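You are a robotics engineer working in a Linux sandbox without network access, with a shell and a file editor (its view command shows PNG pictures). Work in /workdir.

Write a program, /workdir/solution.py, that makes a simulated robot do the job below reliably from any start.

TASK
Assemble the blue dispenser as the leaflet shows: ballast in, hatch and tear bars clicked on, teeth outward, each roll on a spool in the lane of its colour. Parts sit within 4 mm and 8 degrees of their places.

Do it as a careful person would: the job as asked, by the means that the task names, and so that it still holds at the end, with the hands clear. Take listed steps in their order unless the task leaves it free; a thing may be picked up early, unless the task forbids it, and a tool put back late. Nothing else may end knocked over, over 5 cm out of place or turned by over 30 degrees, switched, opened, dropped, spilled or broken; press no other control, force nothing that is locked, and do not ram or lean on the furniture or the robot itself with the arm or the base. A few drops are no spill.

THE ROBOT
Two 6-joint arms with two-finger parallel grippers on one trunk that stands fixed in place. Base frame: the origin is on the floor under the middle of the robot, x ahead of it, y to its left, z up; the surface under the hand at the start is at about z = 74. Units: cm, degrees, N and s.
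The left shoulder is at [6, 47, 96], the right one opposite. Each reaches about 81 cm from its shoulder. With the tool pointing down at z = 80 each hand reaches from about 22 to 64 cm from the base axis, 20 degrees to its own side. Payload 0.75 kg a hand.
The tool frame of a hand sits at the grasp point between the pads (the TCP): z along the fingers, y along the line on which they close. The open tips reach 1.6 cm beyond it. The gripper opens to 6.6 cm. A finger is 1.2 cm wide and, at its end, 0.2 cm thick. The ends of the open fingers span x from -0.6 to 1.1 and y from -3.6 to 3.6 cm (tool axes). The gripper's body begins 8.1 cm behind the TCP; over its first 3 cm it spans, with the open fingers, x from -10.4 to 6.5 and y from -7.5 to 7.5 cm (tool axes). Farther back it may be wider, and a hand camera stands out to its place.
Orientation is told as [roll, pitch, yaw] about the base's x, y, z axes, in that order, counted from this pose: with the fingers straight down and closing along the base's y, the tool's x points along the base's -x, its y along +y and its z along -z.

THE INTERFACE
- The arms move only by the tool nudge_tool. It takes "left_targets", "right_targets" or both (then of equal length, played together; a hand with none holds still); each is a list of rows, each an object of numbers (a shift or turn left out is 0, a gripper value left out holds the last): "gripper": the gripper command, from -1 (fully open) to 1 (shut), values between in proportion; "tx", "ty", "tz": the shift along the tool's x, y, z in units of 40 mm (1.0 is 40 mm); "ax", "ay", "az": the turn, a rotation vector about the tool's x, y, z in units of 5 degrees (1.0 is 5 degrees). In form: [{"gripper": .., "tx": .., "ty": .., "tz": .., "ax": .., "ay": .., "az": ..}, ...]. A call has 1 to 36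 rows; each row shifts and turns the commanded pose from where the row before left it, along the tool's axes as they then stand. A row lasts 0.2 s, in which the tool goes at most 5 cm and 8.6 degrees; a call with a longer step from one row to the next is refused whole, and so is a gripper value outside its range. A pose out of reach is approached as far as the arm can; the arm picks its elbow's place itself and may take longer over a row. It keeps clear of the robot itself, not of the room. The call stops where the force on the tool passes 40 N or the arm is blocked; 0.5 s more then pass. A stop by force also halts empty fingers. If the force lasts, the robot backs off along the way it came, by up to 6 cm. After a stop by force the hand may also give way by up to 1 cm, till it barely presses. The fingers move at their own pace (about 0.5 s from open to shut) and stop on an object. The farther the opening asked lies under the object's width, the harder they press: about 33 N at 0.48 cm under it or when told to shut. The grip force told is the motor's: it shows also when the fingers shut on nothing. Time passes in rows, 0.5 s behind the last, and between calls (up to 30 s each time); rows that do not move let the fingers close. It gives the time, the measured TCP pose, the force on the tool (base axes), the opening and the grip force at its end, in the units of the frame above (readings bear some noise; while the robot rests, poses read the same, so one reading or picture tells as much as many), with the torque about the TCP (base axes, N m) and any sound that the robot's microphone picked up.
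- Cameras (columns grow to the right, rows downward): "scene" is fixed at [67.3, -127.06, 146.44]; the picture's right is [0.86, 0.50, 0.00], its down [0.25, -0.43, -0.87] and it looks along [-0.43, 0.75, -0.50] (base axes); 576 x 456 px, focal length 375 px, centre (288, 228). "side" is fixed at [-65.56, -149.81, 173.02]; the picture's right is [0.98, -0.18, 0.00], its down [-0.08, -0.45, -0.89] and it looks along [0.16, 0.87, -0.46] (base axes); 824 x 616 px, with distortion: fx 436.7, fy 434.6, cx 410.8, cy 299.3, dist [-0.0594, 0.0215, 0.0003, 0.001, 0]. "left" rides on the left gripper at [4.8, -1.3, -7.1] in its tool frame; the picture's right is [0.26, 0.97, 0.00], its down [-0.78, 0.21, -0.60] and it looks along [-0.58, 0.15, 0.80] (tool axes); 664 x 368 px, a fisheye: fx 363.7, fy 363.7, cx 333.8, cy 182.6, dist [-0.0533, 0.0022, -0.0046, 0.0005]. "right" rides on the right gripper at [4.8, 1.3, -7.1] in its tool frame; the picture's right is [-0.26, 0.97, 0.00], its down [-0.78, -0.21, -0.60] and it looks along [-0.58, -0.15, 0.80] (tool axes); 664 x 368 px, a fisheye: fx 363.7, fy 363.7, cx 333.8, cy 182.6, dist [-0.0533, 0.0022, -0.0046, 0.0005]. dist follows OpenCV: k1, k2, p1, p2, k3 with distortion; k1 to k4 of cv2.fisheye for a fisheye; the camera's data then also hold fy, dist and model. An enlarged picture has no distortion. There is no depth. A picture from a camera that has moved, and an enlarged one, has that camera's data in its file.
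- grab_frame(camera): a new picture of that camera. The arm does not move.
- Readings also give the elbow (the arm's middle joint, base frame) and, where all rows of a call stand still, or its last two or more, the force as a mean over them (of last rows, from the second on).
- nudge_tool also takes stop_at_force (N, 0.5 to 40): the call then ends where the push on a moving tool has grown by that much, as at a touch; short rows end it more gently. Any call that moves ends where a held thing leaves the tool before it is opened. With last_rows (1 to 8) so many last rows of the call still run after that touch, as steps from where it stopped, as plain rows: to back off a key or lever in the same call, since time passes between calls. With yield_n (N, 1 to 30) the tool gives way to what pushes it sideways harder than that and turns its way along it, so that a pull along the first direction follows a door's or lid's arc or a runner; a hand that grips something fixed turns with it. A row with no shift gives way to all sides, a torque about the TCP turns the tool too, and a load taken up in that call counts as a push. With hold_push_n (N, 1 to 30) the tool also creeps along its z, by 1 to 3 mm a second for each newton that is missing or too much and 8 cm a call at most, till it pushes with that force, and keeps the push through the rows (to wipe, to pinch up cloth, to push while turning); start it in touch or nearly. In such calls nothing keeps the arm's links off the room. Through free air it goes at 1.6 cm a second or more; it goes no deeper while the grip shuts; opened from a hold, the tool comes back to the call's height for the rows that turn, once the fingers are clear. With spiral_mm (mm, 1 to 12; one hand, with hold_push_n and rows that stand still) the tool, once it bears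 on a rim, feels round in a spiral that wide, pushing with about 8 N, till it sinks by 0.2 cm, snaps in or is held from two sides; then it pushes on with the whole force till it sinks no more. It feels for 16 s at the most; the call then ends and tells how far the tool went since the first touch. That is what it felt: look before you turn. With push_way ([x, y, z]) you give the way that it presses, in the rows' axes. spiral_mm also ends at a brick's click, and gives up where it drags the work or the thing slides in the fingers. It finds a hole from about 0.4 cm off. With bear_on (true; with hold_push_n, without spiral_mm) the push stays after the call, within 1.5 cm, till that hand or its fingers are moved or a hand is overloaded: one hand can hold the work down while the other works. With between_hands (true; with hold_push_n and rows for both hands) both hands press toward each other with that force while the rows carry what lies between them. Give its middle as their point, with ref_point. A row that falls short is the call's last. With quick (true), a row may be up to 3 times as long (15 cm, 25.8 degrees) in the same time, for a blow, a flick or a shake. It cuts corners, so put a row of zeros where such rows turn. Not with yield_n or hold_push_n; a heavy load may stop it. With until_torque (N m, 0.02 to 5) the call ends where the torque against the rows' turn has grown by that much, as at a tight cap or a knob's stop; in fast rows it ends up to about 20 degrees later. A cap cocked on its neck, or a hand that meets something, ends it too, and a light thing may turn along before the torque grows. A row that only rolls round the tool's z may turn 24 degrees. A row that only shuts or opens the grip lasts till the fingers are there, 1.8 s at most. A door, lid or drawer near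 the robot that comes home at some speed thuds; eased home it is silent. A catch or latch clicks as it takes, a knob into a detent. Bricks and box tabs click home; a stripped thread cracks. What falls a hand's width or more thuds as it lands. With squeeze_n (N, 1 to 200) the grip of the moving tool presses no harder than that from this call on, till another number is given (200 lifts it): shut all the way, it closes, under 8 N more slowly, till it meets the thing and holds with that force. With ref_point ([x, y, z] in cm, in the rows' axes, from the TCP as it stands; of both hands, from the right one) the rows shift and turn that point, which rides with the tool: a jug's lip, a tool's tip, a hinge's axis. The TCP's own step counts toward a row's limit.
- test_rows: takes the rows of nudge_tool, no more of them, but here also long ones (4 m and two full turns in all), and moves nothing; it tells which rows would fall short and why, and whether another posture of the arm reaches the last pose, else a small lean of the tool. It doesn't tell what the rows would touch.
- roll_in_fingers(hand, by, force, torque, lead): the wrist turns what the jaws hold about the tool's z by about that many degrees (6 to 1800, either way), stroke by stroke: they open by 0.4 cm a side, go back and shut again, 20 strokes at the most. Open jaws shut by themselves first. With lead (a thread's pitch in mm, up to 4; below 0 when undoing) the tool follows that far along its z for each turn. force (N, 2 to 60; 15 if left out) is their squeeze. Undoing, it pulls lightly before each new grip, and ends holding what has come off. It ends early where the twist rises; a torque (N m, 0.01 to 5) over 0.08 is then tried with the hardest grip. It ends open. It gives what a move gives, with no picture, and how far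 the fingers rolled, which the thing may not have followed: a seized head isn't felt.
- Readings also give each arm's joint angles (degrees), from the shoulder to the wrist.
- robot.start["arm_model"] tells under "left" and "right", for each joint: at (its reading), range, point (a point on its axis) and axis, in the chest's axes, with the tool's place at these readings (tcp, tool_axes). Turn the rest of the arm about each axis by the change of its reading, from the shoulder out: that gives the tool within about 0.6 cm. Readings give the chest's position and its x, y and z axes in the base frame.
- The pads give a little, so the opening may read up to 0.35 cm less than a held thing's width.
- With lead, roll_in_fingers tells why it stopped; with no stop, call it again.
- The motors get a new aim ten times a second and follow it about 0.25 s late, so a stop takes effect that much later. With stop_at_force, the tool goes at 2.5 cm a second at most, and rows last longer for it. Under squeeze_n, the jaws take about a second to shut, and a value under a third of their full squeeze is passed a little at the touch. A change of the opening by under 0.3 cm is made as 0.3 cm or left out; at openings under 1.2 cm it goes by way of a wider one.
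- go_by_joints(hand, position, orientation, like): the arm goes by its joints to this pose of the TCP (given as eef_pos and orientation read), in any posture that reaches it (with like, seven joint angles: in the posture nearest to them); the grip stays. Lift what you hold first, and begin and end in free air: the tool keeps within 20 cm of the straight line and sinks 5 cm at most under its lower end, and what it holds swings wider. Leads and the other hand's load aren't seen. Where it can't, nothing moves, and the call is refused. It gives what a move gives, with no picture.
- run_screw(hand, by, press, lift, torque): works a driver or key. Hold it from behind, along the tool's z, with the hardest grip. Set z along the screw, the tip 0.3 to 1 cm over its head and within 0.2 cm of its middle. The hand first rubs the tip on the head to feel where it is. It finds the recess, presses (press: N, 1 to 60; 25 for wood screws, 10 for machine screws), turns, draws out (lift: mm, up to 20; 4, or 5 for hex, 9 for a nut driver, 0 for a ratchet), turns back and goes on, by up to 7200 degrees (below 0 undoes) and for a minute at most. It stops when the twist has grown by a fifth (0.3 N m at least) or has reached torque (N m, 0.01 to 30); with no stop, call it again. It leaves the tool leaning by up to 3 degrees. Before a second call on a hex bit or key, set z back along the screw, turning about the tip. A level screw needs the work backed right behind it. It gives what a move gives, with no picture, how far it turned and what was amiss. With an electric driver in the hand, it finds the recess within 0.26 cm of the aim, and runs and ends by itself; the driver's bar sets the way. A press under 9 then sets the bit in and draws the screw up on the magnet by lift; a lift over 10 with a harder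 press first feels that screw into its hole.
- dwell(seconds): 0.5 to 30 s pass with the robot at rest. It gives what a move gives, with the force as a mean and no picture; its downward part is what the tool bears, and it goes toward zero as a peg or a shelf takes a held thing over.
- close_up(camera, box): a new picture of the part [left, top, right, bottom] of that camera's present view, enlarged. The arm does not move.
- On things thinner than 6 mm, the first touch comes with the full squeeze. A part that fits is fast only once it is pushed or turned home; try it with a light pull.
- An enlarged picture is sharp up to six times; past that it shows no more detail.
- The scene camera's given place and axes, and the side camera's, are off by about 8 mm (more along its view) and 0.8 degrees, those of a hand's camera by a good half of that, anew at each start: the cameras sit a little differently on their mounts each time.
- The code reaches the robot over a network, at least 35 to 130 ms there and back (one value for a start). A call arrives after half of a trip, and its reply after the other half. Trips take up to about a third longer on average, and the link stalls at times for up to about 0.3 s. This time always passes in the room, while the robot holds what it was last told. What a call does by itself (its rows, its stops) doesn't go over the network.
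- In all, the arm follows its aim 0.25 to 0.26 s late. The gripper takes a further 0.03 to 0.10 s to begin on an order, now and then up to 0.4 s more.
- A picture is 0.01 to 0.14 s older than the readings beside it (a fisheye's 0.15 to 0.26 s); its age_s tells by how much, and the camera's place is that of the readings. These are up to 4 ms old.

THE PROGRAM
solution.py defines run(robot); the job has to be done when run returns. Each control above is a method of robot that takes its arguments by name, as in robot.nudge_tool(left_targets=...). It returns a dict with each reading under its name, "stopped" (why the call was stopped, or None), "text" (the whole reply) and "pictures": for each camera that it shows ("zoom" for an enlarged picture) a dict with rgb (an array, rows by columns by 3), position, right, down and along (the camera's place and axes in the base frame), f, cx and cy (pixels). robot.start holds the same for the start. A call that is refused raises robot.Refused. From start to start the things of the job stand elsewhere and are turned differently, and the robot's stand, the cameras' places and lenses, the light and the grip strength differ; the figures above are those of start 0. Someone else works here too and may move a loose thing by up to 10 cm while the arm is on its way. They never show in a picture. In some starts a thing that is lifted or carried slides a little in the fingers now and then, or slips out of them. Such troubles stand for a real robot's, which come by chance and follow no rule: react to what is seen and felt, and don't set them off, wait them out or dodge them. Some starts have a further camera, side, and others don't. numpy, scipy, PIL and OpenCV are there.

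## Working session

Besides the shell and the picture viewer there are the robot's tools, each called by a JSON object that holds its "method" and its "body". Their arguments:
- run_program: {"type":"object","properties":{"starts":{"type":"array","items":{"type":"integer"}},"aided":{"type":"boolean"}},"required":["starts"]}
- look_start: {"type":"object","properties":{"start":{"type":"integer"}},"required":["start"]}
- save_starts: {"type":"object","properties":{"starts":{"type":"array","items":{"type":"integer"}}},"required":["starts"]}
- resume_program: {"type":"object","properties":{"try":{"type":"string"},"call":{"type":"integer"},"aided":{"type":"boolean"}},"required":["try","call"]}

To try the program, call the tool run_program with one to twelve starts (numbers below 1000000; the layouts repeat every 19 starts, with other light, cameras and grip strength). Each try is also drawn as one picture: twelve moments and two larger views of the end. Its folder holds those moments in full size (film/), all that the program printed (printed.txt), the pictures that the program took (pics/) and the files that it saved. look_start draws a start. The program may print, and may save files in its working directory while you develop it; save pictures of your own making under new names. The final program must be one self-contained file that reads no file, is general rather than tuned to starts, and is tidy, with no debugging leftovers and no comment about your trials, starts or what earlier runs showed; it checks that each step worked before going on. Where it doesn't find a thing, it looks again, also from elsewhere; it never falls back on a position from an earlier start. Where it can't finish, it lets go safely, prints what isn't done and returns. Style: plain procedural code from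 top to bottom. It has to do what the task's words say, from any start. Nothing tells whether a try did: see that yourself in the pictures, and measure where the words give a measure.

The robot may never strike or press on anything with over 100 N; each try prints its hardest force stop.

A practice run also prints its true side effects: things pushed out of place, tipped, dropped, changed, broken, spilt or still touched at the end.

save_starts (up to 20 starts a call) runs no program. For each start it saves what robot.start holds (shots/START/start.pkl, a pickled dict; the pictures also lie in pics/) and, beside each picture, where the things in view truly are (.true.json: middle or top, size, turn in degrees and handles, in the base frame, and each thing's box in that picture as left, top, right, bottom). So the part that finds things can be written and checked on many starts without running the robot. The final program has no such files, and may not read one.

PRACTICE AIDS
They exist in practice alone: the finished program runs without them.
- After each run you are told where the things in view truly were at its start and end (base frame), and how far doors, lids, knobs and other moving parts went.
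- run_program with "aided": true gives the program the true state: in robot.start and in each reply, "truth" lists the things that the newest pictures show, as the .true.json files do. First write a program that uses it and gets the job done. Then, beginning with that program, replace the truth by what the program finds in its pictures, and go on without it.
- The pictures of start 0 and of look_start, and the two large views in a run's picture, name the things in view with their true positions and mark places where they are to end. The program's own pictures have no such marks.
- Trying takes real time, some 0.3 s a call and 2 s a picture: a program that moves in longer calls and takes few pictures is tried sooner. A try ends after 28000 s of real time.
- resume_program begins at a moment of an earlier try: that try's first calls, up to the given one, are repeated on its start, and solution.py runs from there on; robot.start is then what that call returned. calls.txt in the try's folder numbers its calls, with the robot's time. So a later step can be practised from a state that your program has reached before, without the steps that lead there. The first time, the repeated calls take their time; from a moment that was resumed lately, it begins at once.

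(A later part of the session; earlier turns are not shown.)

```bash
cd /workdir && cat src/e_look.py src/f_survey.py
```

```text
# ---------------------------------------------------------------- close looks at known things

ON_TOP = np.array([0.5, 0.5, 0.12, 0.4, 0.4, 5])     # how far a thing may be from where it is expected
UNSETTLED = np.array([0.3, 0.3, 0.3, 4, 4, 4])
IN_HAND = np.array([0.3, 0.06, 0.3, 2, 6, 2])        # this one in the axes of the fingertips
SURE = 0.45                                          # the least share of matching edges in a fit that can be trusted


def screened(picture, things):
    """The picture, knowing that these things hide what lies behind them."""
    screens = [(inv(where(thing)) @ picture["camera"], MODELS[thing["kind"]]["planes"]) for thing in things]
    return dict(picture, screens=picture["screens"] + screens)


def among_others(picture, thing):
    """The picture, knowing what may stand before a thing."""
    line = np.linspace(picture["camera"][:3, 3], where(thing)[:3, 3], 8)
    return screened(picture, [other for other in STATE["things"] if other is not thing and other["kind"] != "board"
                              and norm(line - where(other)[:3, 3], axis=1).min() < 16])


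def best_fit(fits):
    return max(fits, key=lambda pair: pair[0])


def refine(kind, T, picture, spread, frame=None):
    """Fits a thing that may have gone from T by about spread, along and about the axes of a frame.
    Returns the match and its pose."""
    model, to_camera = MODELS[kind], inv(picture["camera"])
    T, frame = to_camera @ T, to_camera @ (pose(T[:3, 3]) if frame is None else frame)
    reaches = (12, 9, 7, 5, 4, 3, 4) if picture["f"] / norm(T[:3, 3]) > 20 else (4, 3, 3, 2)
    starts = [*explore(model, picture, T, spread, frame)[:5:2], np.zeros(6)]
    quality, found = best_fit(fit(model, picture, T, spread, reaches, frame, six) for six in starts)
    return quality, picture["camera"] @ found


def move(thing, T):
    """Notes a standing thing's new place; the parts that sit in the body go with it."""
    thing["T"] = T if thing.get("fallen") else slid(thing["T"], T)
    for part in STATE["things"] if thing["kind"] == "body" else ():
        if "seat" in part:
            part["T"] = thing["T"] @ part["seat"]


def see_standing(thing, picture):
    """The pose of a standing thing as this picture shows it."""
    kind, picture, spread = thing["kind"], among_others(picture, thing), UNSETTLED if thing.get("fallen") else ON_TOP
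    guesses = [thing["T"]] + [turned(thing["T"], 180)] * (kind == "bar" and not thing.get("fallen"))
    fits = [refine(kind, T, picture, spread) for T in guesses]
    if best_fit(fits)[0] < SURE + 0.2:
        fits += [refine(kind, T, picture, spread * (2.5, 2.5, 1, 1, 1, 2.5)) for T in guesses]
    quality, T = best_fit(fits)
    if quality < SURE:
        if kind != "body":
            forget(thing)
        raise Trouble("the %s is not where it was" % kind)
    move(thing, T)
    return T


def squared(thing):
    """How a held thing lies in the tool frame when the pads bear flat on it."""
    T, hold = thing["in_hand"], thing["hold"]
    line = T[:3, hold["axis"]]
    T = pose(TIP, Rotation.align_vectors([(0, np.sign(line[1]), 0)], [line])[0].as_matrix()) @ pose(-TIP) @ T
    return pose((0, -apply(T, hold["point"])[1], 0)) @ T


def see_held(thing, picture=None):
    """Measures how a thing lies in the fingers, between which it may have slid or swung."""
    hand, kind = thing["hand"], thing["kind"]
    picture, tips = among_others(picture or close_view(hand, outline(thing)), thing), tool(hand) @ pose(TIP)
    fits = [refine(kind, where(thing), picture, UNSETTLED, tips)] if thing["hold"]["rough"] else []
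    thing["in_hand"] = squared(thing)
    fits.append(refine(kind, where(thing), picture, IN_HAND, tips))
    for swing in (0, 20, -20, 45, -45, 70, -70):
        if best_fit(fits)[0] < SURE + (0.2 if abs(swing) < 30 else 0):
            T = tips @ pose(axes=turn("y", swing)) @ inv(tips) @ where(thing)
            fits.append(refine(kind, T, picture, 2 * IN_HAND, tips))
    quality, T = best_fit(fits)
    if quality < SURE - 0.1:
        raise Trouble("the %s cannot be made out in the fingers" % kind)
    thing["in_hand"] = inv(tool(hand)) @ T


# ---------------------------------------------------------------- finding things on the table

FINE, LEVELS, FIELD = 0.2, np.arange(0, 4.6, 0.5), np.array([330, 500])
WANTED = {"roll": 3, "spool": 3, "board": 1, "hatch": 1, "ballast": 1, "bar": 3}
RESTS = {"roll": [pose((0, 0, 1.5))], "spool": [pose((0, 0, 2.2)), pose((0, 0, 2.7))], "board": [pose()],
         "hatch": [pose()], "ballast": [pose()], "bar": [pose()]}


def take_survey(places, distance=40):
    pictures = []
    for hand in HANDS[::-1]:
        for x, y in places:
            if (y > 0) == (hand == "left") and go_and_see(hand, (x, y, TABLE), distance):
                pictures.append(wide_view(hand))
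    return pictures


def whole_table():
    rows = [[(x, known("body")[0]["T"][1, 3] + y) for x in (34, 51, 68)] for y in (32, 15, -4, -22, -40)]
    return [place for i, row in enumerate(rows) for place in row[::(-1) ** i]]


def bare_table(pictures):
    """For each cell, the share of the pictures that show the table's own warm colour there."""
    near = norm(PLAN - known("body")[0]["T"][:2, 3], axis=2) < 32
    votes, views = np.zeros(GRID), np.zeros(GRID)
    for hand in {picture["hand"] for picture in pictures}:
        plans = [on_plan(picture, np.log(picture["rgb"] + np.float32(8)), TABLE) for picture in pictures if picture["hand"] == hand]
        sample = np.vstack([colours[shown & near] for colours, shown in plans])
        usual = ARM[hand].setdefault("table", np.median(sample[sample[:, 0] - sample[:, 2] > 0.05], axis=0))
        for colours, shown in plans:
            red, green, blue = np.moveaxis(colours, 2, 0)
            least = np.where((usual[0] > np.log(235)) & (red > np.log(260)), 0.03, 0.6 * (usual[0] - usual[2]))
            votes += shown * ((red - blue > least) & (np.abs(2 * green - red - blue) < 0.35) & (red > usual[0] - 0.55))
            views += shown
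    return votes / np.maximum(views, 1)


def map_clutter(bare):
    """Takes what is neither bare table nor a known thing for a heap that rises from its rim."""
    table = widened(~widened(bare < 0.3, 2), 2)
    within = np.maximum.accumulate(table, axis=0) & np.maximum.accumulate(table[:, ::-1], axis=1)[:, ::-1]
    things = np.any([footprint(outline(thing)) for thing in standing()], axis=0)
    odd = ndimage.binary_opening(bare < np.select([widened(things, 1.5), widened(things, 7)], [0, 0.3], 0.65))
    behind = np.maximum.accumulate(~widened(~(odd & within), 2.5), axis=0)
    unknown = odd & (within | behind) & (PLAN[..., 0] > 33) | (PLAN[..., 0] > 88)
    heap = ndimage.distance_transform_edt(~widened(~widened(unknown, 2.5), 2.5)) * CELL
    STATE["clutter"] = TABLE + np.where(PLAN[..., 0] < 18.5, 9.5, np.minimum(2.5 * (heap > 0) + 1.5 * heap, 27))
    patches = ndimage.label(ndimage.binary_opening(bare > 0.8, iterations=2) | widened(things, 2))[0]
    top = ndimage.binary_fill_holes(patches == patches[tuple(cells(known("body")[0]["T"][:3, 3]))])
    STATE["tabletop"] |= ~widened(~top, 2.5) | footprint(np.vstack([outline(thing) for thing in standing()]))


def edge_volume(pictures, corner):
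    """Edges that the pictures agree on, at each height over the table; an edge's angle is twice its normal's."""
    coarse = corner + FINE * (np.moveaxis(np.indices(FIELD // 5), 0, -1) * 5 + 2)
    edges, views = np.zeros((len(LEVELS), *FIELD), np.complex64), np.zeros((len(LEVELS), *FIELD), np.float32)
    for picture, (i, level) in itertools.product(pictures, enumerate(LEVELS)):
        points = apply(inv(picture["camera"]), np.c_[coarse.reshape(-1, 2), np.full(coarse[..., 0].size, TABLE + level)])
        shown = ndimage.binary_erosion(in_sight(picture, points).reshape(FIELD // 5)).repeat(5, 0).repeat(5, 1)
        at = cv2.resize(project(picture, points).astype(np.float32).reshape(coarse.shape), None, fx=5, fy=5)
        image = cv2.remap(picture["smooth"], at, None, cv2.INTER_LINEAR)
        slope = np.sum(np.square(cv2.Sobel(image, cv2.CV_32F, 0, 1) + 1j * cv2.Sobel(image, cv2.CV_32F, 1, 0)), axis=2)
        edges[i] += shown * slope / (np.abs(slope) + 12)
        views[i] += shown
    return ndimage.gaussian_filter(edges / np.maximum(views, 2), (0, 0.8, 0.8))


def likely_places(kind, edges, corner, count, bonus):
    """The poses at which a kind of thing best fits the edges, each with its score."""
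    model = MODELS[kind].get("from_afar", MODELS[kind])
    step = 360 if kind in ROUND else min(40 / norm(model["points"], axis=1).max(), 15)
    padded = np.pad(edges, ((0, 0), (80, 80), (80, 80)))
    in_hole = np.zeros(FIELD + 160)
    for spool in known("spool", "reel") if kind == "board" else ():
        cv2.circle(in_hole, np.round((spool["T"][:2, 3] - corner) / FINE + 80).astype(int)[::-1].tolist(), 2, 0.1, -1)
    poses, best, which = [], np.zeros(FIELD), np.zeros(FIELD, int)
    for rest in RESTS[kind]:
        seen = thinned(model, ~hidden(model["planes"], model["points"], apply(inv(rest), (0, 0, 60))))
        seen = thinned(seen, np.random.default_rng(0).permutation(len(seen["points"]))[:120])
        for yaw in np.arange(0, 360 if kind == "bar" else 180, step):
            T = flat(0, 0, yaw, 0) @ rest
            points, ways = apply(T, seen["points"]), seen["ways"] @ T[:3, :3].T
            spots = np.round(points[:, [2, 0, 1]] / (0.5, FINE, FINE) + (0, 80, 80)).astype(int).clip(0, (len(LEVELS) - 1, 160, 160))
            normals = (-np.square(ways[:, 0] - 1j * ways[:, 1]) / len(ways)).astype(np.complex64)
            score = sum(padded[i, u:u + FIELD[0], v:v + FIELD[1]] * normal for (i, u, v), normal in zip(spots, normals)).real + bonus
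            for u, v in np.round(np.outer(HOLES, T[:2, 1]) / FINE + 80).astype(int):
                score += in_hole[u:u + FIELD[0], v:v + FIELD[1]]
            best, which = np.maximum(best, score), np.where(score > best, len(poses), which)
            poses.append(T)
    peaks = np.argwhere((best == ndimage.maximum_filter(best, 15)) & (best > 0.1))
    peaks = peaks[np.argsort(-best[tuple(peaks.T)])[:count]]
    return [(best[tuple(peak)], flat(*(corner + FINE * peak), 0) @ poses[which[tuple(peak)]]) for peak in peaks]


def best_views(thing, pictures):
    """The pictures that show most of a thing, the nearest first."""
    shares = [in_sight(picture, apply(inv(picture["camera"]), outline(thing))).mean() for picture in pictures]
    ranks = [norm(picture["camera"][:3, 3] - thing["T"][:3, 3]) - 100 * share for picture, share in zip(pictures, shares)]
    return [pictures[i] for i in np.argsort(ranks)[:3] if shares[i] >= 0.5]


def colour_at(points, pictures):
    """Red and blue against green at points of the room."""
    samples = []
    for picture in pictures:
        local = apply(inv(picture["camera"]), points)
        pixels = project(picture, local)[in_sight(picture, local)].round().astype(int)
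        samples.append(np.log(picture["rgb"][pixels[:, 1], pixels[:, 0]] + 8.0))
    red, green, blue = np.median(np.vstack(samples), axis=0)
    return np.array([red - green, blue - green])


def read_lane_colours(pictures):
    body = known("body")[0]
    pictures = [screened(picture, [body]) for picture in pictures]
    STATE["lane colours"] = [colour_at(apply(body["T"], [(x + along, -2.82, 3.85) for along in np.linspace(-1, 1, 9)]), pictures)
                             for x in LANES]


def recognise(pictures, bare):
    """Adds the things that the job needs and that are not known yet, as far as the pictures show them."""
    corner = np.array([18, known("body")[0]["T"][1, 3] - 54])
    edges = edge_volume(pictures, corner)
    field = tuple(np.moveaxis(cells(corner + FINE * np.moveaxis(np.indices(FIELD), 0, -1)), -1, 0))
    for kind, count in WANTED.items():
        count -= len(known(kind, "reel") if kind in ROUND else known(kind))
        if count == 0:
            continue
        others = [thing for thing in standing() if thing["kind"] != "board" and not (kind == "spool" and thing["kind"] == "roll")]
        taken = widened(np.any([footprint(outline(thing)) for thing in others], axis=0), 0.5)
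        blank = taken if kind in ROUND else taken | widened(~widened(bare > 0.3, 3.5), 4)
        islands = (ndimage.gaussian_filter(bare, 4) - ndimage.gaussian_filter(bare, 1)) * ~blank * (kind == "bar") / 3
        views = [screened(picture, others) for picture in pictures]
        found = []
        for score, T in likely_places(kind, edges * ~blank[field], corner, count + 3, islands[field]):
            thing = dict(kind=kind, T=T)
            fits = [refine(kind, T, picture, ON_TOP) for picture in best_views(thing, views)]
            if fits:
                move(thing, best_fit(fits)[1])
                own = footprint(outline(thing))
                ring = widened(own, 2) & ~widened(own, 1) & ~taken
                apart = 0.5 if kind in ("roll", "board") else (np.sum(bare[ring] > 0.3) + 1) / (ring.sum() + 2) - np.mean(bare[own] > 0.3)
                found.append((score + np.mean([quality for quality, _ in fits]) + apart / 2, len(found), thing))
        for score, _, thing in sorted(found, reverse=True):
            if count and score > (1.0 if kind == "board" else 1.15) and all(norm(thing["T"][:2, 3] - other["T"][:2, 3]) > 2.5 for other in known(kind)):
                if kind == "roll":
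                    thing["colour"] = colour_at(apply(thing["T"], circle(4.75, 1.5)), best_views(thing, views))
                STATE["things"].append(thing)
                count -= 1


def holes():
    return [board["T"] @ pose((0, y, 2.7)) for board in known("board") for y in HOLES]


def in_hole(spool):
    return any(norm(hole[:2, 3] - spool["T"][:2, 3]) < 1.5 for hole in holes())


def take_stock(pictures):
    """Brings the list of things and the map of the table up to date."""
    if "lane colours" not in STATE:
        read_lane_colours(pictures)
    for thing in standing():
        if thing["kind"] != "body" and "seat" not in thing:
            fits = [refine(thing["kind"], thing["T"], among_others(picture, thing), ON_TOP)[0] for picture in best_views(thing, pictures)]
            if max(fits, default=1) < SURE:
                forget(thing)
    bare = bare_table(pictures)
    recognise(pictures, bare)
    map_clutter(bare)
    for spool in known("spool"):
        spool["T"][2, 3] = TABLE + (2.7 if in_hole(spool) else 2.2)
```

```bash
cd /workdir && cat src/g_plan.py
```

```text
# ---------------------------------------------------------------- choosing grasps

TILTS = (0, 14, -14, 26, -26, 36, -36, 44, -44, 50, -50)
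# Where the fingertips go, the axis along which they close, the width there, the opening to come with, a cost.
PINCHES = {"ballast": [((0, 0, 1.35), 1, 1.15, 3.0, 0), ((0, 0, 1.35), 0, 4.95, OPEN, 5)],
           "hatch": [((0, 0, 0.92), 1, 1.15, 3.0, 0), ((0, 0, 0.92), 0, 4.25, 6.0, 5)],
           "bar": [((0, 0, 0.3), 0, 3.35, 5.0, 0), ((0, -0.3, 0.35), 1, 2.0, 3.8, 20)],
           "spool": [((0, 0, 0.5), 1, 1.6, 3.2, 0)],
           "roll": [((0, 4.615, 0.4), 1, 1.5, 3.4, 0)], "reel": [((0, 4.355, 0.42), 1, 2.0, 3.4, 0)]}
ROUGH_PINCHES = {"ballast": [((x, 0, 0.6), *across, 0) for x in (-3.7, 3.7) for across in ((1, 2.75, 4.6), (2, 1.15, 2.8))]
                 + [((0, 0, 1.65), 1, 1.15, 3.0, 0), ((0, 0, 1.65), 0, 4.95, OPEN, 0)],
                 "hatch": [((x, 0, 0.55), 1, 3.7, 5.4, 0) for x in (-4.2, 4.2)] + [((x, 0, 0.37), 2, 0.7, 2.2, 0) for x in (-3.8, 3.8)]
                 + [((0, 0, 1.25), 1, 1.15, 3.0, 0), ((0, 0, 1.25), 0, 4.25, 6.0, 0)],
                 "bar": [((0, 0, 0.55), 0, 3.35, 4.5, 0), ((0, -0.25, 0.6), 1, 2.0, 3.4, 0), ((0, 0, 0.55), 2, 1.1, 2.6, 0)],
                 "spool": [((0, 0, 0.85), 1, 1.6, 3.2, 0), ((0, 2.9, 0), 2, 3.0, 5.0, 0)],
                 "roll": [((0, 4.615, 0.7), 1, 1.5, 3.4, 0), ((0, 4.3, 0), 2, 3.0, 5.0, 0)],
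                 "reel": [((0, 4.355, 0.75), 1, 2.0, 3.4, 0), ((0, 3.3, 0), 2, 3.0, 5.4, 0)]}


def grasp(pinch, tip, axes, cost, out, rough=False):
    """A way to hold a thing, in the thing's frame: G is the tool's pose, out the way by which it comes and goes."""
    return dict(zip(("point", "axis", "width", "opening"), pinch), G=pose(tip - axes @ TIP, axes), cost=pinch[4] + cost,
                out=np.array(out), rough=rough)


def backed(hold, distance):
    return pose(distance * hold["out"]) @ hold["G"]


def grasps_from_above(kind):
    """Grasps for a thing that stands upright; each may lean about the line on which the fingers close."""
    result = []
    for pinch, tilt, flip in itertools.product(PINCHES[kind], TILTS, (0, 180)):
        axes = turn("z", 90 * (pinch[1] == 0) + flip) @ DOWN @ turn("y", tilt)
        tip = pinch[0] + np.r_[0.55 * (kind in ("roll", "reel")) * axes[:2, 2], 0.5 * abs(axes[2, 0])]
        result.append(grasp(pinch, tip, axes, (tilt / 25) ** 2, (0, 0, 1)))
    return result


def grasps_across_faces():
    """Grasps over both faces of a roll and the rim of its spool."""
    pinch = ((0, 3.15, 0), 2, 3.0, OPEN, 0)
    leans = [(turn("z", skew) @ turn("x", 90) @ turn("z", flip), (skew / 10) ** 2) for skew in (0, 12, -12, 24, -24) for flip in (0, 180)]
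    return [grasp(pinch, pinch[0], axes, cost, -axes[:, 2]) for axes, cost in leans]


def rough_grasps(thing):
    """Grasps, some of them askew, that only serve to fetch a thing that has fallen over or lies in a tight place."""
    lying, result = thing["T"][:3, :3], []
    samples = STATE["random"].uniform((-1, -1, -52, -0.4), (1, 1, 52, 0.7), (1200, 4))
    for pinch, (skew, slant, tilt, depth), flip in itertools.product(ROUGH_PINCHES[thing["kind"]], samples, (0, 180)):
        line, skew, slant = lying[:, pinch[1]], skew * (16 if pinch[1] == 0 else 32), 24 * slant * abs(slant)
        rise = np.degrees(np.arcsin(line[2].clip(-1, 1))) + slant
        overlap = 0.55 + depth + np.radians(0.3 * abs(tilt) - 0.5 * pinch[2] * abs(slant))
        if abs(rise) < 50 and overlap > 0.35:
            level = lying.T @ turn("z", heading(line) - 90 + skew) @ turn("x", rise)
            axes = level @ turn("z", flip) @ DOWN @ turn("y", tilt)
            cost = (tilt / 25) ** 2 + (skew / 12) ** 2 + (slant / 6) ** 2 + ((1.1 - overlap) / 0.25) ** 2
            result.append(grasp(pinch, pinch[0] - depth * level[:, 2], axes, cost, level[:, 2], True))
    return result


def alike(kind, T):
    """The poses in which a thing looks the same as at T."""
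    angles = range(0, 360, 10) if kind in ROUND else (0,) if kind == "bar" else (0, 180)
    return np.array([T @ flat(0, 0, angle, 0) for angle in angles])


def distances(thing, points):
    """How near each point comes to a thing's solids; below zero inside."""
    local = apply(inv(thing["T"]), points)
    corners = np.vstack(hulls(thing))
    near = np.all((local > corners.min(0) - 2) & (local < corners.max(0) + 2), axis=1)
    result = np.full(len(points), 2.0)
    if near.any():
        result[near] = np.min([(local[near] @ own[:, :3].T + own[:, 3]).max(1) for own in MODELS[thing["kind"]]["planes"]], axis=0)
    return result


def crowding(T, opening, things, ground):
    """How tight the room is round a hand at T; infinite where it would touch something."""
    own = hand_points(opening)
    points, margin = apply(T, own), 0.07 * (TIP[2] - own[:, 2])
    if headroom(points - np.outer(margin, (0, 0, 1)), ground) < 0.2:
        return np.inf
    room = min([1.0] + [(distances(thing, points) - margin).min() for thing in things])
    return np.inf if room < 0.08 else 0.3 / room - 0.3


def effort(hand, poses):
    """The strain of coming down to these poses from above."""
    return np.maximum(strain(hand, poses), strain(hand, lifted(poses, 4.5)))


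def options_for(holds, poses, things, extra=None, hands=HANDS):
    """For each hand and grasp that works at one of a thing's poses: (cost, hand, grasp, the index of the pose)."""
    ground, result = heights(0.5, ()), []
    for hand, hold in itertools.product(hands, holds):
        opening = hold["opening"] if extra is None else min(OPEN, hold["width"] + extra)
        costs, best = effort(hand, poses @ hold["G"]) + hold["cost"] / 2, (np.inf,)
        for i in np.argsort(costs):
            if costs[i] >= best[0]:
                break
            cost = costs[i] + crowding(poses[i] @ hold["G"], opening, things, ground)
            best = (cost, hand, hold, i) if cost < best[0] else best
        result += [best] * (len(best) > 1)
    return sorted(result, key=lambda option: option[0])


def free_spots(thing):
    """Poses in which a thing can be put down on the table, by place and turn."""
    free = STATE["tabletop"] & (heights(1.5, standing(thing)) <= TABLE)
    places = PLAN[::4, ::4][free[::4, ::4]]
    turns = np.array([flat(0, 0, yaw) @ RESTS[thing["kind"]][0] for yaw in range(0, 360, 15)])
    spots = pose(np.c_[places, np.zeros(len(places))])[:, None] @ turns
    corners = np.array(hulls(thing)[0])
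    rim = np.vstack([(corners + np.roll(corners, shift, axis=0)) / 2 for shift in (0, 4)] + [corners / 2])
    points = np.moveaxis(spots[..., :2, :3] @ rim.T + spots[..., :2, 3:], -2, -1)
    return spots, free[tuple(np.moveaxis(cells(points), -1, 0))].all(-1)


def stopover(thing, picks, places):
    """Where to put a thing down between one of the picks and one of the grasps that can place it."""
    spots, free = free_spots(thing)
    things, ground = standing(thing), heights(0.5, ())
    first, second = (np.array([np.where(free, cost + hold["cost"] / 2 + effort(hand, spots @ hold["G"]), np.inf)
                               for cost, hand, hold, _ in options]) for options in (picks, places))
    then = np.broadcast_to(second.min(0).argmin(1)[:, None] if thing["kind"] in ROUND else np.arange(free.shape[1]), free.shape)
    near = widened(heights(0, things) > TABLE, 8)[tuple(cells(spots[:, 0, :2, 3]).T)]
    totals = first.min(0) + np.take_along_axis(second.min(0), then, 1).clip(None, 60) + 2 * near[:, None]
    totals += 0.03 * norm(spots[..., :2, 3] - (32, 0), axis=-1)
    best = (np.inf, None, None)
    for i, j in zip(*np.unravel_index(np.argsort(totals, axis=None)[:600], totals.shape)):
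        if totals[i, j] >= best[0]:
            break
        pick, place = picks[first[:, i, j].argmin()], places[second[:, i, then[i, j]].argmin()]
        cost = totals[i, j] + crowding(spots[i, j] @ pick[2]["G"], pick[2]["opening"], things, ground) \
            + crowding(spots[i, then[i, j]] @ place[2]["G"], place[2]["opening"], things, ground)
        best = (cost, pick, spots[i, j]) if cost < best[0] else best
    return best


def held_grasp(thing):
    """The grasp in which a thing is held, as last measured."""
    return dict(thing["hold"], G=inv(thing["in_hand"]), cost=0)


def either_way_up(T):
    return np.vstack([alike("roll", T), alike("roll", T @ pose(axes=turn("y", 180)))])


def partners(kind, given, offers):
    """Which of the offered (cost, grasp) leave room for a hand that holds on: (cost, turn of the thing, grasp)."""
    leaving = cKDTree(np.vstack([apply(backed(given, back), hand_points(opening))
                                 for back, opening in ((0, given["width"]), (0, given["opening"]), (2, given["opening"]))]))
    result = []
    for cost, hold in offers:
        own = hand_points(hold["opening"])
        for spin in either_way_up(np.eye(4)) if kind in ROUND else alike(kind, np.eye(4)):
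            room = min((leaving.query(apply(spin @ backed(hold, back), own), distance_upper_bound=6)[0] + 0.15 * own[:, 2]).min()
                       for back in (0, 3, 6))
            if room > (1.0 if kind == "bar" else 1.4):
                result.append((cost + hold["cost"] / 2 + 2 / room, spin, hold))
    return result


def meeting(thing, pick, offers):
    """Where the other hand can take a thing over, in one of the offered (cost, grasp). Returns a cost and
    the thing's pose there, the turn of the thing to which the grasp applies, and the grasp."""
    _, giver, given, _ = pick
    options, ground, reel = partners(thing["kind"], given, offers), heights(2.0), thing["kind"] == "reel"
    if not options:
        return np.inf, None
    angles = STATE["random"].uniform((-180, 90 * reel, -180), (180, 180 - 90 * reel, 180), (30000, 3))
    poses = pose(STATE["random"].uniform((26, -20, 82), (52, 20, 104), (30000, 3)),
                 Rotation.from_euler("ZYZ", angles, degrees=True).as_matrix())

    def awkward(hand, hold, at):
        cost = np.maximum(*(strain(hand, at @ backed(hold, back)) for back in (0, 6)))
        return cost + (reel and hold["axis"] == 2) * (np.arccos(at[..., 2, 1].clip(-1, 1)) / 0.6) ** 2

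    def in_free_air(hand, T, points):
        return headroom(arm_points(hand, joints_for(hand, T), points), ground) > 3

    laden, empty = hand_points(OPEN, dict(thing, in_hand=inv(given["G"]))), hand_points(OPEN)
    off_table = widened(~STATE["tabletop"], 4)[tuple(cells(poses[:, :3, 3]).T)]
    giving = awkward(giver, given, poses) + (poses[:, 2, 3] - 82) / 6 + 4 * off_table
    best = [i for i in np.argsort(giving)[:1200] if giving[i] < np.inf and in_free_air(giver, poses[i] @ given["G"], laden)]
    totals = np.array([cost + giving[best] + awkward(OTHER[giver], hold, poses[best] @ spin) for cost, spin, hold in options])
    for i, j in zip(*np.unravel_index(np.argsort(totals, axis=None)[:1000], totals.shape)) if best else ():
        T, (_, spin, hold) = poses[best[j]], options[i]
        if totals[i, j] < np.inf and in_free_air(OTHER[giver], T @ spin @ hold["G"], empty):
            return totals[i, j], (T, spin, hold)
    return np.inf, None


def cheapest(ways):
    return min(ways, key=lambda way: way[0], default=(np.inf, None, None, None))


def unlike(picks, count):
    """So many of the picks, the best first, that differ in their hand, pinch or lean."""
    result = []
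    for pick in picks:
        if all(pick[1] != other[1] or np.any(np.array(gap(pick[2]["G"], other[2]["G"])) > (2, 30)) for other in result):
            result.append(pick)
    return result[:count]


def detours(thing, picks, holds, places):
    """Ways from the picks to a grasp that can place the thing, by way of the table or of the other hand."""
    ways = []
    if picks and thing["kind"] != "reel":
        cost, pick, spot = stopover(thing, picks[:20] + unlike(picks[20:], 20), places)
        ways.append((cost + 8, pick, "put down", spot))
    for pick in unlike(picks, 12):
        direct = [(place[0], place[2]) for place in places if place[1] != pick[1]]
        for toll, offers in ((10, direct[:12]), (26 + places[0][0], [(0, hold) for hold in holds if hold["cost"] % 5 < 2.2])):
            toll += pick[0] + (0 if thing["kind"] in ("roll", "reel") else 20)
            if toll + 3 < cheapest(ways)[0]:
                cost, detail = meeting(thing, pick, offers)
                ways.append((toll + cost, pick, "pass", detail))
    return ways


def plan(thing, goals, extra, things):
    """A cost, the pick to begin with, and what to do once the thing is held: ("place", the index of a goal),
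    ("put down", a spot on the table) or ("pass", a meeting with the other hand)."""
    kind, upright = thing["kind"], grasps_from_above(thing["kind"])
    holds = grasps_across_faces() if kind == "reel" else upright
    places = options_for(holds, goals, things, extra)
    if not places:
        raise Trouble("no hand reaches the place of the %s" % kind)
    if thing.get("hand"):
        hold = held_grasp(thing)
        picks = [(0, thing["hand"], hold, None)]
        usable = [] if hold["rough"] or (kind == "reel" and hold["axis"] != 2) else [hold]
        ways = [(place[0] - 8, picks[0], "place", place[3]) for place in options_for(usable, goals, things, extra, [thing["hand"]])]
    else:
        poses = alike(kind, thing["T"])
        picks = options_for(upright, poses, things) if thing["T"][2, 2] > 0.85 else []
        ways = [(pick[0] + place[0], pick, "place", place[3]) for pick in picks for place in places
                if pick[1] == place[1] and pick[2] is place[2]]
    if cheapest(ways)[0] > 14:
        ways += detours(thing, picks, holds, places)
    if cheapest(ways)[0] > 60 and not thing.get("hand"):
        ways += detours(thing, options_for(rough_grasps(thing), poses, things + [thing]), holds, places)
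    return cheapest(ways)
```

```bash
cd /workdir && cat src/h_handle.py src/i_job.py dev.py
```

```text
# ---------------------------------------------------------------- taking, passing and putting down

def seize(thing, hand, hold, T, distance):
    """Comes in from that distance and shuts the fingers on a thing seen at T."""
    way = -T[:3, :3] @ hold["out"]
    slide(hand, T @ backed(hold, distance))
    settle(hand, T @ backed(hold, distance), 0.11, way=way)
    slide(hand, T @ backed(hold, 0.6))
    for _ in range(2):
        if (apply(T @ hold["G"], TIP) - apply(tool(hand), TIP)) @ way > 0.15:
            slide(hand, T @ hold["G"])
    width = grip(hand, 0)
    if abs(width - hold["width"]) > 0.5:
        grip(hand, hold["opening"])
        slide(hand, T @ backed(hold, distance + 2))
        raise Trouble("the fingers missed the %s" % thing["kind"])
    thing.update(hand=hand, hold=hold, in_hand=inv(tool(hand)) @ T, width=min(width, hold["width"]), fallen=False)
    ARM[hand]["holds"], ARM[OTHER[hand]]["holds"] = thing, None


def take(thing, pick):
    """Picks a thing up, unless a last look shows it to lie otherwise than the pick assumed."""
    _, hand, hold, index = pick
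    thing["T"] = expected = alike(thing["kind"], thing["T"])[index]
    park(OTHER[hand])
    travel(hand, expected @ backed(hold, 3.2), hold["opening"])
    T = see_standing(thing, close_view(hand, outline(thing)))
    if np.all(np.array(gap(expected, T)) < (0.8, 8)):
        seize(thing, hand, hold, T, 2)
        slide(hand, lifted(T @ hold["G"], 4))
        see_held(thing)


def let_go(thing, extra):
    """Opens the fingers by so much and lifts them clear; returns the hand."""
    hand = thing["hand"]
    thing["T"], thing["hand"], ARM[hand]["holds"] = where(thing), None, None
    grip(hand, min(OPEN, thing["hold"]["width"] + extra))
    slide(hand, lifted(tool(hand), 4))
    return hand


def put_down(thing, spot):
    hand = thing["hand"]
    park(OTHER[hand])
    travel(hand, lifted(spot @ inv(thing["in_hand"]), 3))
    see_held(thing)
    slide(hand, lifted(spot @ inv(thing["in_hand"]), 0.8))
    press(hand, 3, 10)
    if where(thing)[2, 3] > spot[2, 3] + 0.6:
        raise Trouble("something is in the way of the %s" % thing["kind"])
    press(hand, 1, 6)
    let_go(thing, 1.6)
    thing["T"] = slid(spot, thing["T"])


def pass_over(thing, T, spin, hold):
    """The other hand takes the thing over in the air, at T."""
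    giver, taker, given = thing["hand"], OTHER[thing["hand"]], thing["hold"]
    park(taker)
    travel(giver, T @ inv(thing["in_hand"]))
    see_held(thing)
    travel(taker, where(thing) @ spin @ backed(hold, 5), hold["opening"])
    picture = close_view(taker, outline(thing))
    picture["screens"].append((inv(tool(giver)) @ picture["camera"], finger_planes(ARM[giver]["opening"])))
    quality, T = refine(thing["kind"], where(thing), picture, np.array([0.4, 0.4, 0.4, 1.5, 1.5, 1.5]))
    if quality < SURE - 0.1:
        raise Trouble("the %s hand cannot make out the %s" % (taker, thing["kind"]))
    away = pose(6 * where(thing)[:3, :3] @ given["out"])
    seize(thing, taker, hold, T @ spin, 3)
    grip(giver, given["opening"])
    slide(giver, away @ tool(giver))
    see_held(thing)
    park(giver)


def bring(thing, goals, extra):
    """Gets a thing into a grasp that can set it in one of the goals; returns the index of that goal."""
    for other in STATE["things"]:
        if other.get("hand") and other is not thing:
            set_aside(other)
    for _ in range(12):
        cost, pick, action, detail = plan(thing, goals, extra, standing(thing))
        if cost == np.inf and thing.get("hand"):
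            set_aside(thing)
            break
        elif cost == np.inf:
            make_room(thing, goals, extra)
        elif not thing.get("hand"):
            take(thing, pick)
        elif action == "put down":
            put_down(thing, detail)
        elif action == "pass":
            pass_over(thing, *detail)
        else:
            return detail
    raise Trouble("the %s could not be brought to its place" % thing["kind"])


def make_room(thing, goals, extra):
    """Moves away the loose part that keeps the hands from a thing."""
    for other in sorted(standing(thing), key=lambda other: gap(other["T"], thing["T"])[0])[:6]:
        if other["kind"] in PINCHES and "seat" not in other and plan(thing, goals, extra, standing(thing, other))[0] < np.inf:
            spots, free = free_spots(other)
            spots = spots[free & (norm((spots - thing["T"])[..., :2, 3], axis=-1) > 20)]
            spots = spots[np.argsort(norm(spots[:, :2, 3] - (42, other["T"][1, 3]), axis=1))[:200]]
            put_down(other, spots[bring(other, spots, 1.6)])
            return
    raise Trouble("no grasp brings the %s to its place" % thing["kind"])


def set_aside(thing):
    """Lowers a held thing on to a free part of the table, however it lies in the fingers, and lets go."""
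    hand = thing["hand"]
    room = ndimage.distance_transform_edt(STATE["tabletop"] & (heights(0) <= TABLE))[::2, ::2] * CELL
    places = np.c_[PLAN[::2, ::2][room > 2], np.full(np.sum(room > 2), TABLE + 2)]
    poses = pose(places)[:, None] @ np.array([pose(axes=turn("z", yaw) @ DOWN) for yaw in range(0, 360, 30)])
    costs = effort(hand, poses) + strain(hand, lifted(poses, 12)) - 3 * room[room > 2].clip(0, 10)[:, None]
    park(OTHER[hand])
    travel(hand, lifted(poses[np.unravel_index(costs.argmin(), costs.shape)], 12))
    for force, rows in ((3, 30), (3, 20), (1, 6)):
        press(hand, force, rows)
    let_go(thing, 2.0)
    forget(thing)


# ---------------------------------------------------------------- setting a held thing into its seat

def miss(thing, seat):
    """How far a thing is beside and above a seat, and how far it is turned from it."""
    T = where(thing)
    angle = np.degrees(np.arccos(min(1, abs(T[:3, 2] @ seat[:3, 2])))) if thing["kind"] in ROUND else gap(T, seat)[1]
    return norm((T - seat)[:2, 3]), (T - seat)[2, 3], angle


def see_seat(hand, thing, base, seat):
    """One picture of a thing and the base that it goes on; returns it and the seat's pose in the room."""
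    picture = close_view(hand, np.vstack([outline(thing), (base["T"] @ seat)[:3, 3] + box(-4, 4, -4, 4, -1, 1)]))
    if thing.get("hand"):
        see_held(thing, picture)
    return picture, see_standing(base, picture) @ seat


def hover(thing, place, height):
    hand, P = thing["hand"], place @ inv(thing["in_hand"])
    slide(hand, lifted(P, height + 0.5))
    slide(hand, lifted(P, height))
    settle(hand, lifted(P, height), point=thing["in_hand"][:3, 3])


def line_up(thing, base, seat, height):
    """Holds a thing that high over its seat on a base, as seen from the hand; returns the seat's pose in the room."""
    hand = thing["hand"]
    park(OTHER[hand])
    travel(hand, lifted(base["T"] @ seat @ inv(thing["in_hand"]), height + 2))
    place = see_seat(hand, thing, base, seat)[1]
    for attempt in range(4):
        hover(thing, place, height)
        place = see_seat(hand, thing, base, seat)[1]
        beside, above, angle = miss(thing, place)
        if abs(above - height) < 0.4 and max(beside / 0.05, angle / 0.8) < 1.5 + attempt / 2:
            break
    return place


def dip(thing, place, height):
    """Goes on straight down until a thing is that high over its place, wiggling it where it is caught on a rim."""
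    slide(thing["hand"], lifted(tool(thing["hand"]), height - miss(thing, place)[1]), step=0.25)
    for radius in (0.35, 0.55):
        if miss(thing, place)[1] > height + 0.35:
            wiggle(thing["hand"], radius)
    return miss(thing, place)[1]


def sink(thing, place, mouth, depth, forces):
    """Lowers a thing into a mouth that high over its place, then with growing force until it is no more than
    depth above the place; tells whether it is."""
    dip(thing, place, mouth)
    for force in forces:
        press(thing["hand"], force, 8 + int(3 * max(0, miss(thing, place)[1])))
        if miss(thing, place)[1] < depth:
            press(thing["hand"], 1, 8)
            return True
    return False


def click(thing, place):
    """Presses a thing down until it is heard to snap in; tells whether it was."""
    STATE["snapped"] = False
    dip(thing, place, 0.25)
    for force, rows in ((4, 6), (22, 10), (30, 10), (35, 10)):
        if not STATE["snapped"]:
            press(thing["hand"], force, rows)
    press(thing["hand"], 8, 8)
    return STATE["snapped"]


def confirm(hand, thing, base, seat, within):
    """Looks whether a thing that was let go sits in its seat."""
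    picture, place = see_seat(hand, thing, base, seat)
    picture = among_others(picture, thing)
    quality, thing["T"] = best_fit(refine(thing["kind"], T, picture, UNSETTLED) for T in (place, thing["T"]))
    beside, above, angle = miss(thing, place)
    if quality < SURE - 0.1:
        forget(thing)
    if quality < SURE - 0.1 or np.hypot(beside, above) > within or angle > 5:
        thing["fallen"] = True
        raise Trouble("the %s does not sit right" % thing["kind"])


# ---------------------------------------------------------------- the job

WELL, LID = pose((0, -5.36, 1.05)), pose((0, -5.36, 3.34))
POSTS = [pose((x, -9.525, 6.99)) for x in LANES]
AXLES = [pose((x, 3.77, 6.92), turn("y", 90)) for x in LANES]


def loose(*kinds):
    things = [thing for thing in known(*kinds) if "seat" not in thing]
    if not things:
        raise Trouble("no %s is in sight" % kinds[0])
    return sorted(things, key=lambda thing: -1 if thing.get("hand") else thing["T"][0, 3])


def empty(seat):
    return all(gap(seat, thing["seat"])[0] > 0.1 for thing in STATE["things"] if "seat" in thing)


def install(thing, seats, height, extra, go_in, lift=0.0):
    """Brings a part over one of its seats in the body, sets it in by go_in, lets go and checks it."""
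    body = known("body")[0]
    for _ in range(3):
        seat = seats[bring(thing, lifted(body["T"] @ seats, lift), extra)]
        if go_in(thing, line_up(thing, body, seat, height)):
            confirm(let_go(thing, extra), thing, body, seat, 0.4)
            if go_in is click and not STATE["snapped"]:
                raise Trouble("the %s came loose again" % thing["kind"])
            thing.update(seat=seat, T=body["T"] @ seat)
            return
        slide(thing["hand"], lifted(tool(thing["hand"]), height + 2 - miss(thing, body["T"] @ seat)[1]))
        see_held(thing)
    raise Trouble("the %s does not go in" % thing["kind"])


def enter_well(ballast, place):
    return sink(ballast, place, 2.0, 0.35, (4, 6, 9))


def fit_ballast(seat):
    install(loose("ballast")[0], alike("ballast", seat), 3.4, 0.5, enter_well, 1.25)


def fit_hatch(seat):
    install(loose("hatch")[0], alike("hatch", seat), 0.9, 1.0, click)


def fit_bar(_):
    install(loose("bar")[0], np.array([post for post in POSTS if empty(post)]), 1.0, 1.0, click)


def stand_spool(spool):
    """Moves a spool from the table into a hole of the board, where a roll can be slipped over it."""
    board = loose("board")[0]
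    free = [hole for hole in holes() if all(norm((hole - other["T"])[:2, 3]) > 7 for other in standing(spool, board))]
    seats = inv(board["T"]) @ np.vstack([alike("spool", hole) for hole in free or holes()])
    for _ in range(3):
        seat = seats[bring(spool, board["T"] @ seats, 1.4)]
        if sink(spool, line_up(spool, board, seat, 1.3), 0.1, 0.35, (3, 5)):
            confirm(let_go(spool, 1.4), spool, board, seat, 0.35)
            spool["T"] = board["T"] @ seat
            return
    raise Trouble("the spool does not go into the board")


def slip_on(roll):
    """Lowers a roll over a spool that stands in the board; the two then count as one reel."""
    spools = [spool for spool in loose("spool") if in_hole(spool)]
    goals = np.vstack([alike("roll", lifted(spool["T"], 1.3)) for spool in spools])
    for _ in range(3):
        index = bring(roll, goals, 1.6)
        spool = spools[index * len(spools) // len(goals)]
        seat = alike("roll", np.eye(4))[index % (len(goals) // len(spools))]
        place = line_up(roll, spool, seat, 3.5)
        in_bore = 1.5 - apply(inv(roll["in_hand"]), hand_points(roll["width"]))[:, 2].min()
        if dip(roll, place, in_bore + 0.5) < 2.4:
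            hand = let_go(roll, 1.2)
            forget(spool)
            roll.update(kind="reel", T=spool["T"])
            see_standing(roll, close_view(hand, outline(roll)))
            return
        slide(roll["hand"], lifted(tool(roll["hand"]), 5.5 - miss(roll, place)[1]))
    raise Trouble("the roll does not go over the spool")


def enter_lane(reel, place):
    """The roll goes between the walls first; then the spool, which is square in the fingers, finds its notches."""
    if not sink(reel, place, 6.6, 4.6, (2,)):
        return False
    reel["in_hand"] = squared(reel)
    hover(reel, place, 3.0)
    return sink(reel, place, 2.2, 0.35, (4, 5, 6, 8))


def fit_roll(seat):
    lane = LANES.index(seat[0, 3])
    roll = min(loose("roll", "reel"), key=lambda thing: norm(thing["colour"] - STATE["lane colours"][lane]))
    if norm(roll["colour"] - STATE["lane colours"], axis=1).argmin() != lane:
        raise Trouble("no roll of this lane's colour is in sight")
    if roll["kind"] == "roll":
        for spool in loose("spool"):
            in_the_way = not roll.get("hand") and norm((spool["T"] - roll["T"])[:2, 3]) < 8
            if not in_hole(spool) and (in_the_way or not any(map(in_hole, loose("spool")))):
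                stand_spool(spool)
        slip_on(roll)
    install(roll, either_way_up(seat), 8.2, 1.0, enter_lane)


STEPS = [("the ballast", fit_ballast, WELL), ("the hatch", fit_hatch, LID)] + [("a tear bar", fit_bar, post) for post in POSTS] \
    + [("the roll of lane %d" % (lane + 1), fit_roll, axle) for lane, axle in enumerate(AXLES)]


def steps_left():
    return [step for step in STEPS if empty(step[2])]


def recover():
    """Looks at what the hands hold and at the whole table again."""
    for thing in STATE["things"]:
        if thing.get("hand"):
            try:
                see_held(thing)
            except Trouble:
                set_aside(thing)
    take_stock(take_survey(whole_table()))


def attempt(step, seat):
    """Does a step, looking at everything again after each mishap."""
    for tries in range(6):
        try:
            if tries:
                recover()
            return step(seat)
        except Trouble as trouble:
            print("Looking again, as %s." % trouble)
    raise Trouble("a step failed again and again")


def run(robot):
    wake_up(robot)
    try:
        STATE["things"].append(find_body())
        learn_arms(known("body")[0])
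        take_stock(take_survey(whole_table()))
        while steps_left():
            attempt(*steps_left()[0][1:])
    except (Trouble, robot.Refused) as trouble:
        print("Stopped, as %s. Not done: %s." % (trouble, ", ".join(step[0] for step in steps_left())))
    for hand in HANDS:
        if ARM[hand]["holds"]:
            set_aside(ARM[hand]["holds"])
        park(hand)

# ================= development harness
import pickle, time, traceback
np.set_printoptions(precision=2, suppress=True, linewidth=200)
LOG = []; SPENT = {}; T0 = time.time(); TAG = ['']
class Spy:
    def __init__(s, robot): s.r = robot; s.start = robot.start; s.Refused = robot.Refused; s.n = 0; s.reply = robot.start
    def __getattr__(s, name):
        def call(**kw):
            t0 = time.time(); r = getattr(s.r, name)(**kw); s.n += 1; SPENT[name] = SPENT.get(name, 0) + np.array([1, time.time() - t0])
            if name not in ('grab_frame', 'close_up'):
                s.reply = r
                LOG.append(dict(kind=name, n=s.n, kw=kw, r={k: v for k, v in r.items() if k != 'pictures'}, arm={h: dict(command=np.copy(ARM[h]['command']), side=np.copy(ARM[h]['side']), q=backward(h, read_pose(r, h))) for h in HANDS}))
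                extra = [l for l in r['text'].split('\n') if not l.startswith(('clock', 'left_', 'right_', 'chest', 'left joints', 'right joints', 'stops so far'))]
                if extra or r['stopped']: say('   >>', r['stopped'] or '', ' | '.join(extra)[:300])
            if r.get('truth'): STATE['truth'] = r['truth']
            return r
        return call
LINES = []
def say(*a): LINES.append('%4d ' % STATE['robot'].n + ' '.join(str(x) for x in a))
_prepared = prepared
def prepared(hand, picture):
    p = _prepared(hand, picture)
    q = {k: v for k, v in p.items() if k not in ('smooth', 'maps', 'rgb')}
    q['png'] = cv2.imencode('.jpg', p['rgb'], [cv2.IMWRITE_JPEG_QUALITY, 97, cv2.IMWRITE_JPEG_SAMPLING_FACTOR, cv2.IMWRITE_JPEG_SAMPLING_FACTOR_444])[1]
    LOG.append(dict(kind='pic', n=STATE['robot'].n, pic=q, tool=tool(hand), tag=TAG[-1], truth=STATE.get('truth'), opening=ARM[hand]['opening'], other=tool(OTHER[hand]),
                    things=[(t['kind'], where(t), t.get('hand')) for t in STATE['things']]))
    return p
def savelog():
    pickle.dump(LOG, open('log.pkl', 'wb')); open('trace.txt', 'w').write('\n'.join(LINES) + '\n')
def checkpoint():
    pickle.dump((ARM, {k: v for k, v in STATE.items() if k not in ('robot', 'reply')}, STATE['robot'].n), open('cp_%04d.pkl' % STATE['robot'].n, 'wb'))
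    say('CHECKPOINT')
_refine = refine
def refine(kind, T0, picture, spread, frame=None):
    q, T = _refine(kind, T0, picture, spread, frame)
    if picture.get('model') != 'fisheye' and TAG[-1].split(' ')[0] not in ('recover',):
        e = next(e for e in LOG[::-1] if e['kind'] == 'pic'); e.setdefault('fits', []).append((kind, T)); e.setdefault('priors', []).append((kind, T0, q))
        F = pose(T0[:3, 3]) if frame is None else frame
        say('     fit %-7s q=%.2f' % (kind, q), to_six(inv(F) @ T @ inv(T0) @ F))
    return q, T
def brief(x):
    if isinstance(x, dict) and 'kind' in x: return x['kind']
    if isinstance(x, dict) and 'G' in x: return 'w%.1f/t%.0f%s' % (x['width'], np.degrees(np.arccos(min(1, abs(x['G'][2, 2])))), '!' * x['rough'])
    if isinstance(x, np.ndarray) and x.shape == (4, 4): return str(x[:3, 3].round(1))
    if isinstance(x, tuple): return '(' + ' '.join(brief(y) for y in x) + ')'
    if isinstance(x, (float, np.floating)): return '%.2f' % x
    if isinstance(x, (str, int, bool, np.bool_, np.integer)) or x is None: return str(x)
    return '.'
def traced(name, before=True, after=None):
    f = globals()[name]
    def g(*a, **k):
        if before: say(name, *map(brief, a)); TAG.append(name + ' ' + ' '.join(brief(x) for x in a[:1] if isinstance(x, dict)))
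        n = STATE['robot'].n
        try: r = f(*a, **k)
        except Trouble as t: say('  !!', name, t); raise
        finally:
            if before: TAG.pop()
        if after: say('    ', name, after(r, *a), '(%d calls)' % (STATE['robot'].n - n))
        return r
    globals()[name] = g
for name in ('take', 'put_down', 'pass_over', 'line_up', 'let_go', 'confirm', 'slip_on', 'stand_spool', 'enter_lane', 'find_body', 'learn_arms', 'take_survey', 'recover', 'make_room', 'set_aside'): traced(name)
traced('settle', False, lambda r, *a: '%.2f' % r)
traced('seize', False, lambda r, t, h, *a: '%.2f' % ARM[h]['opening'])
PLACE = [np.eye(4)]
def _seat(r, hand, thing, *a): PLACE[0] = r[1]; return rel(thing)
def rel(thing):
    B = known('body')[0]['T'][:3, :3]; return '%s ang %.1f' % (B.T @ (where(thing) - PLACE[0])[:3, 3], miss(thing, PLACE[0])[2])
traced('see_seat', False, _seat)
traced('press', False, lambda r, h, f, n: '%g/%d %s F %s' % (f, n, rel(ARM[h]['holds']) if ARM[h]['holds'] else '', STATE['robot'].reply[h + '_contact_force']))
traced('wiggle', False, lambda r, h, f: rel(ARM[h]['holds']))
traced('dip', False, lambda r, t, p, h: '%.2f: %s' % (h, rel(t)))
traced('take_stock', False, lambda r, *a: ' '.join('%s[%.0f,%.0f]' % (t['kind'], *where(t)[:2, 3]) for t in STATE['things']))
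traced('plan', False, lambda r, *a: brief(r))
_attempt = attempt
def attempt(step, arguments):
    checkpoint(); say('=====', step.__name__, 'real %.0f clock %s' % (time.time() - T0, STATE['robot'].reply['clock'])); return _attempt(step, arguments)
_recover = recover
def recover():
    checkpoint()
    if globals().get('STOP_AT_RECOVER', 99) <= STATE.setdefault('recovers', 0): raise RuntimeError('too many recoveries')
    STATE['recovers'] += 1
    return _recover()
def restore(robot):
    import base64, zlib
    arm, state, n = pickle.loads(zlib.decompress(base64.b64decode(CP)))
    ARM.update(arm); STATE.update(snapped=False, tabletop=np.zeros(GRID, bool)); STATE.update(state); STATE['robot'] = Spy(robot); STATE['robot'].n = n; take_readings(robot.start)
_run = run
def run(robot):
    try:
        if 'CP' in globals():
            restore(robot)
            if 'experiment' in globals(): return experiment()
            if len(STATE['things']) == 1: take_stock(take_survey(whole_table()))
            for _ in range(globals().get('COUNT', 8)):
                if steps_left(): attempt(*steps_left()[0][1:])
        else: _run(Spy(robot))
    except Exception:
        tb = traceback.format_exc(); say(tb); print(*[l for l in tb.split('\n') if 'File' in l][-2:], tb.split('\n')[-2])
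    finally:
        say('END real %.0f cpu %.0f' % (time.time() - T0, time.process_time()), SPENT); savelog(); print('seated', sum('seat' in t for t in STATE['things']), 'calls', STATE['robot'].n, 'real %.0f' % (time.time() - T0))
```

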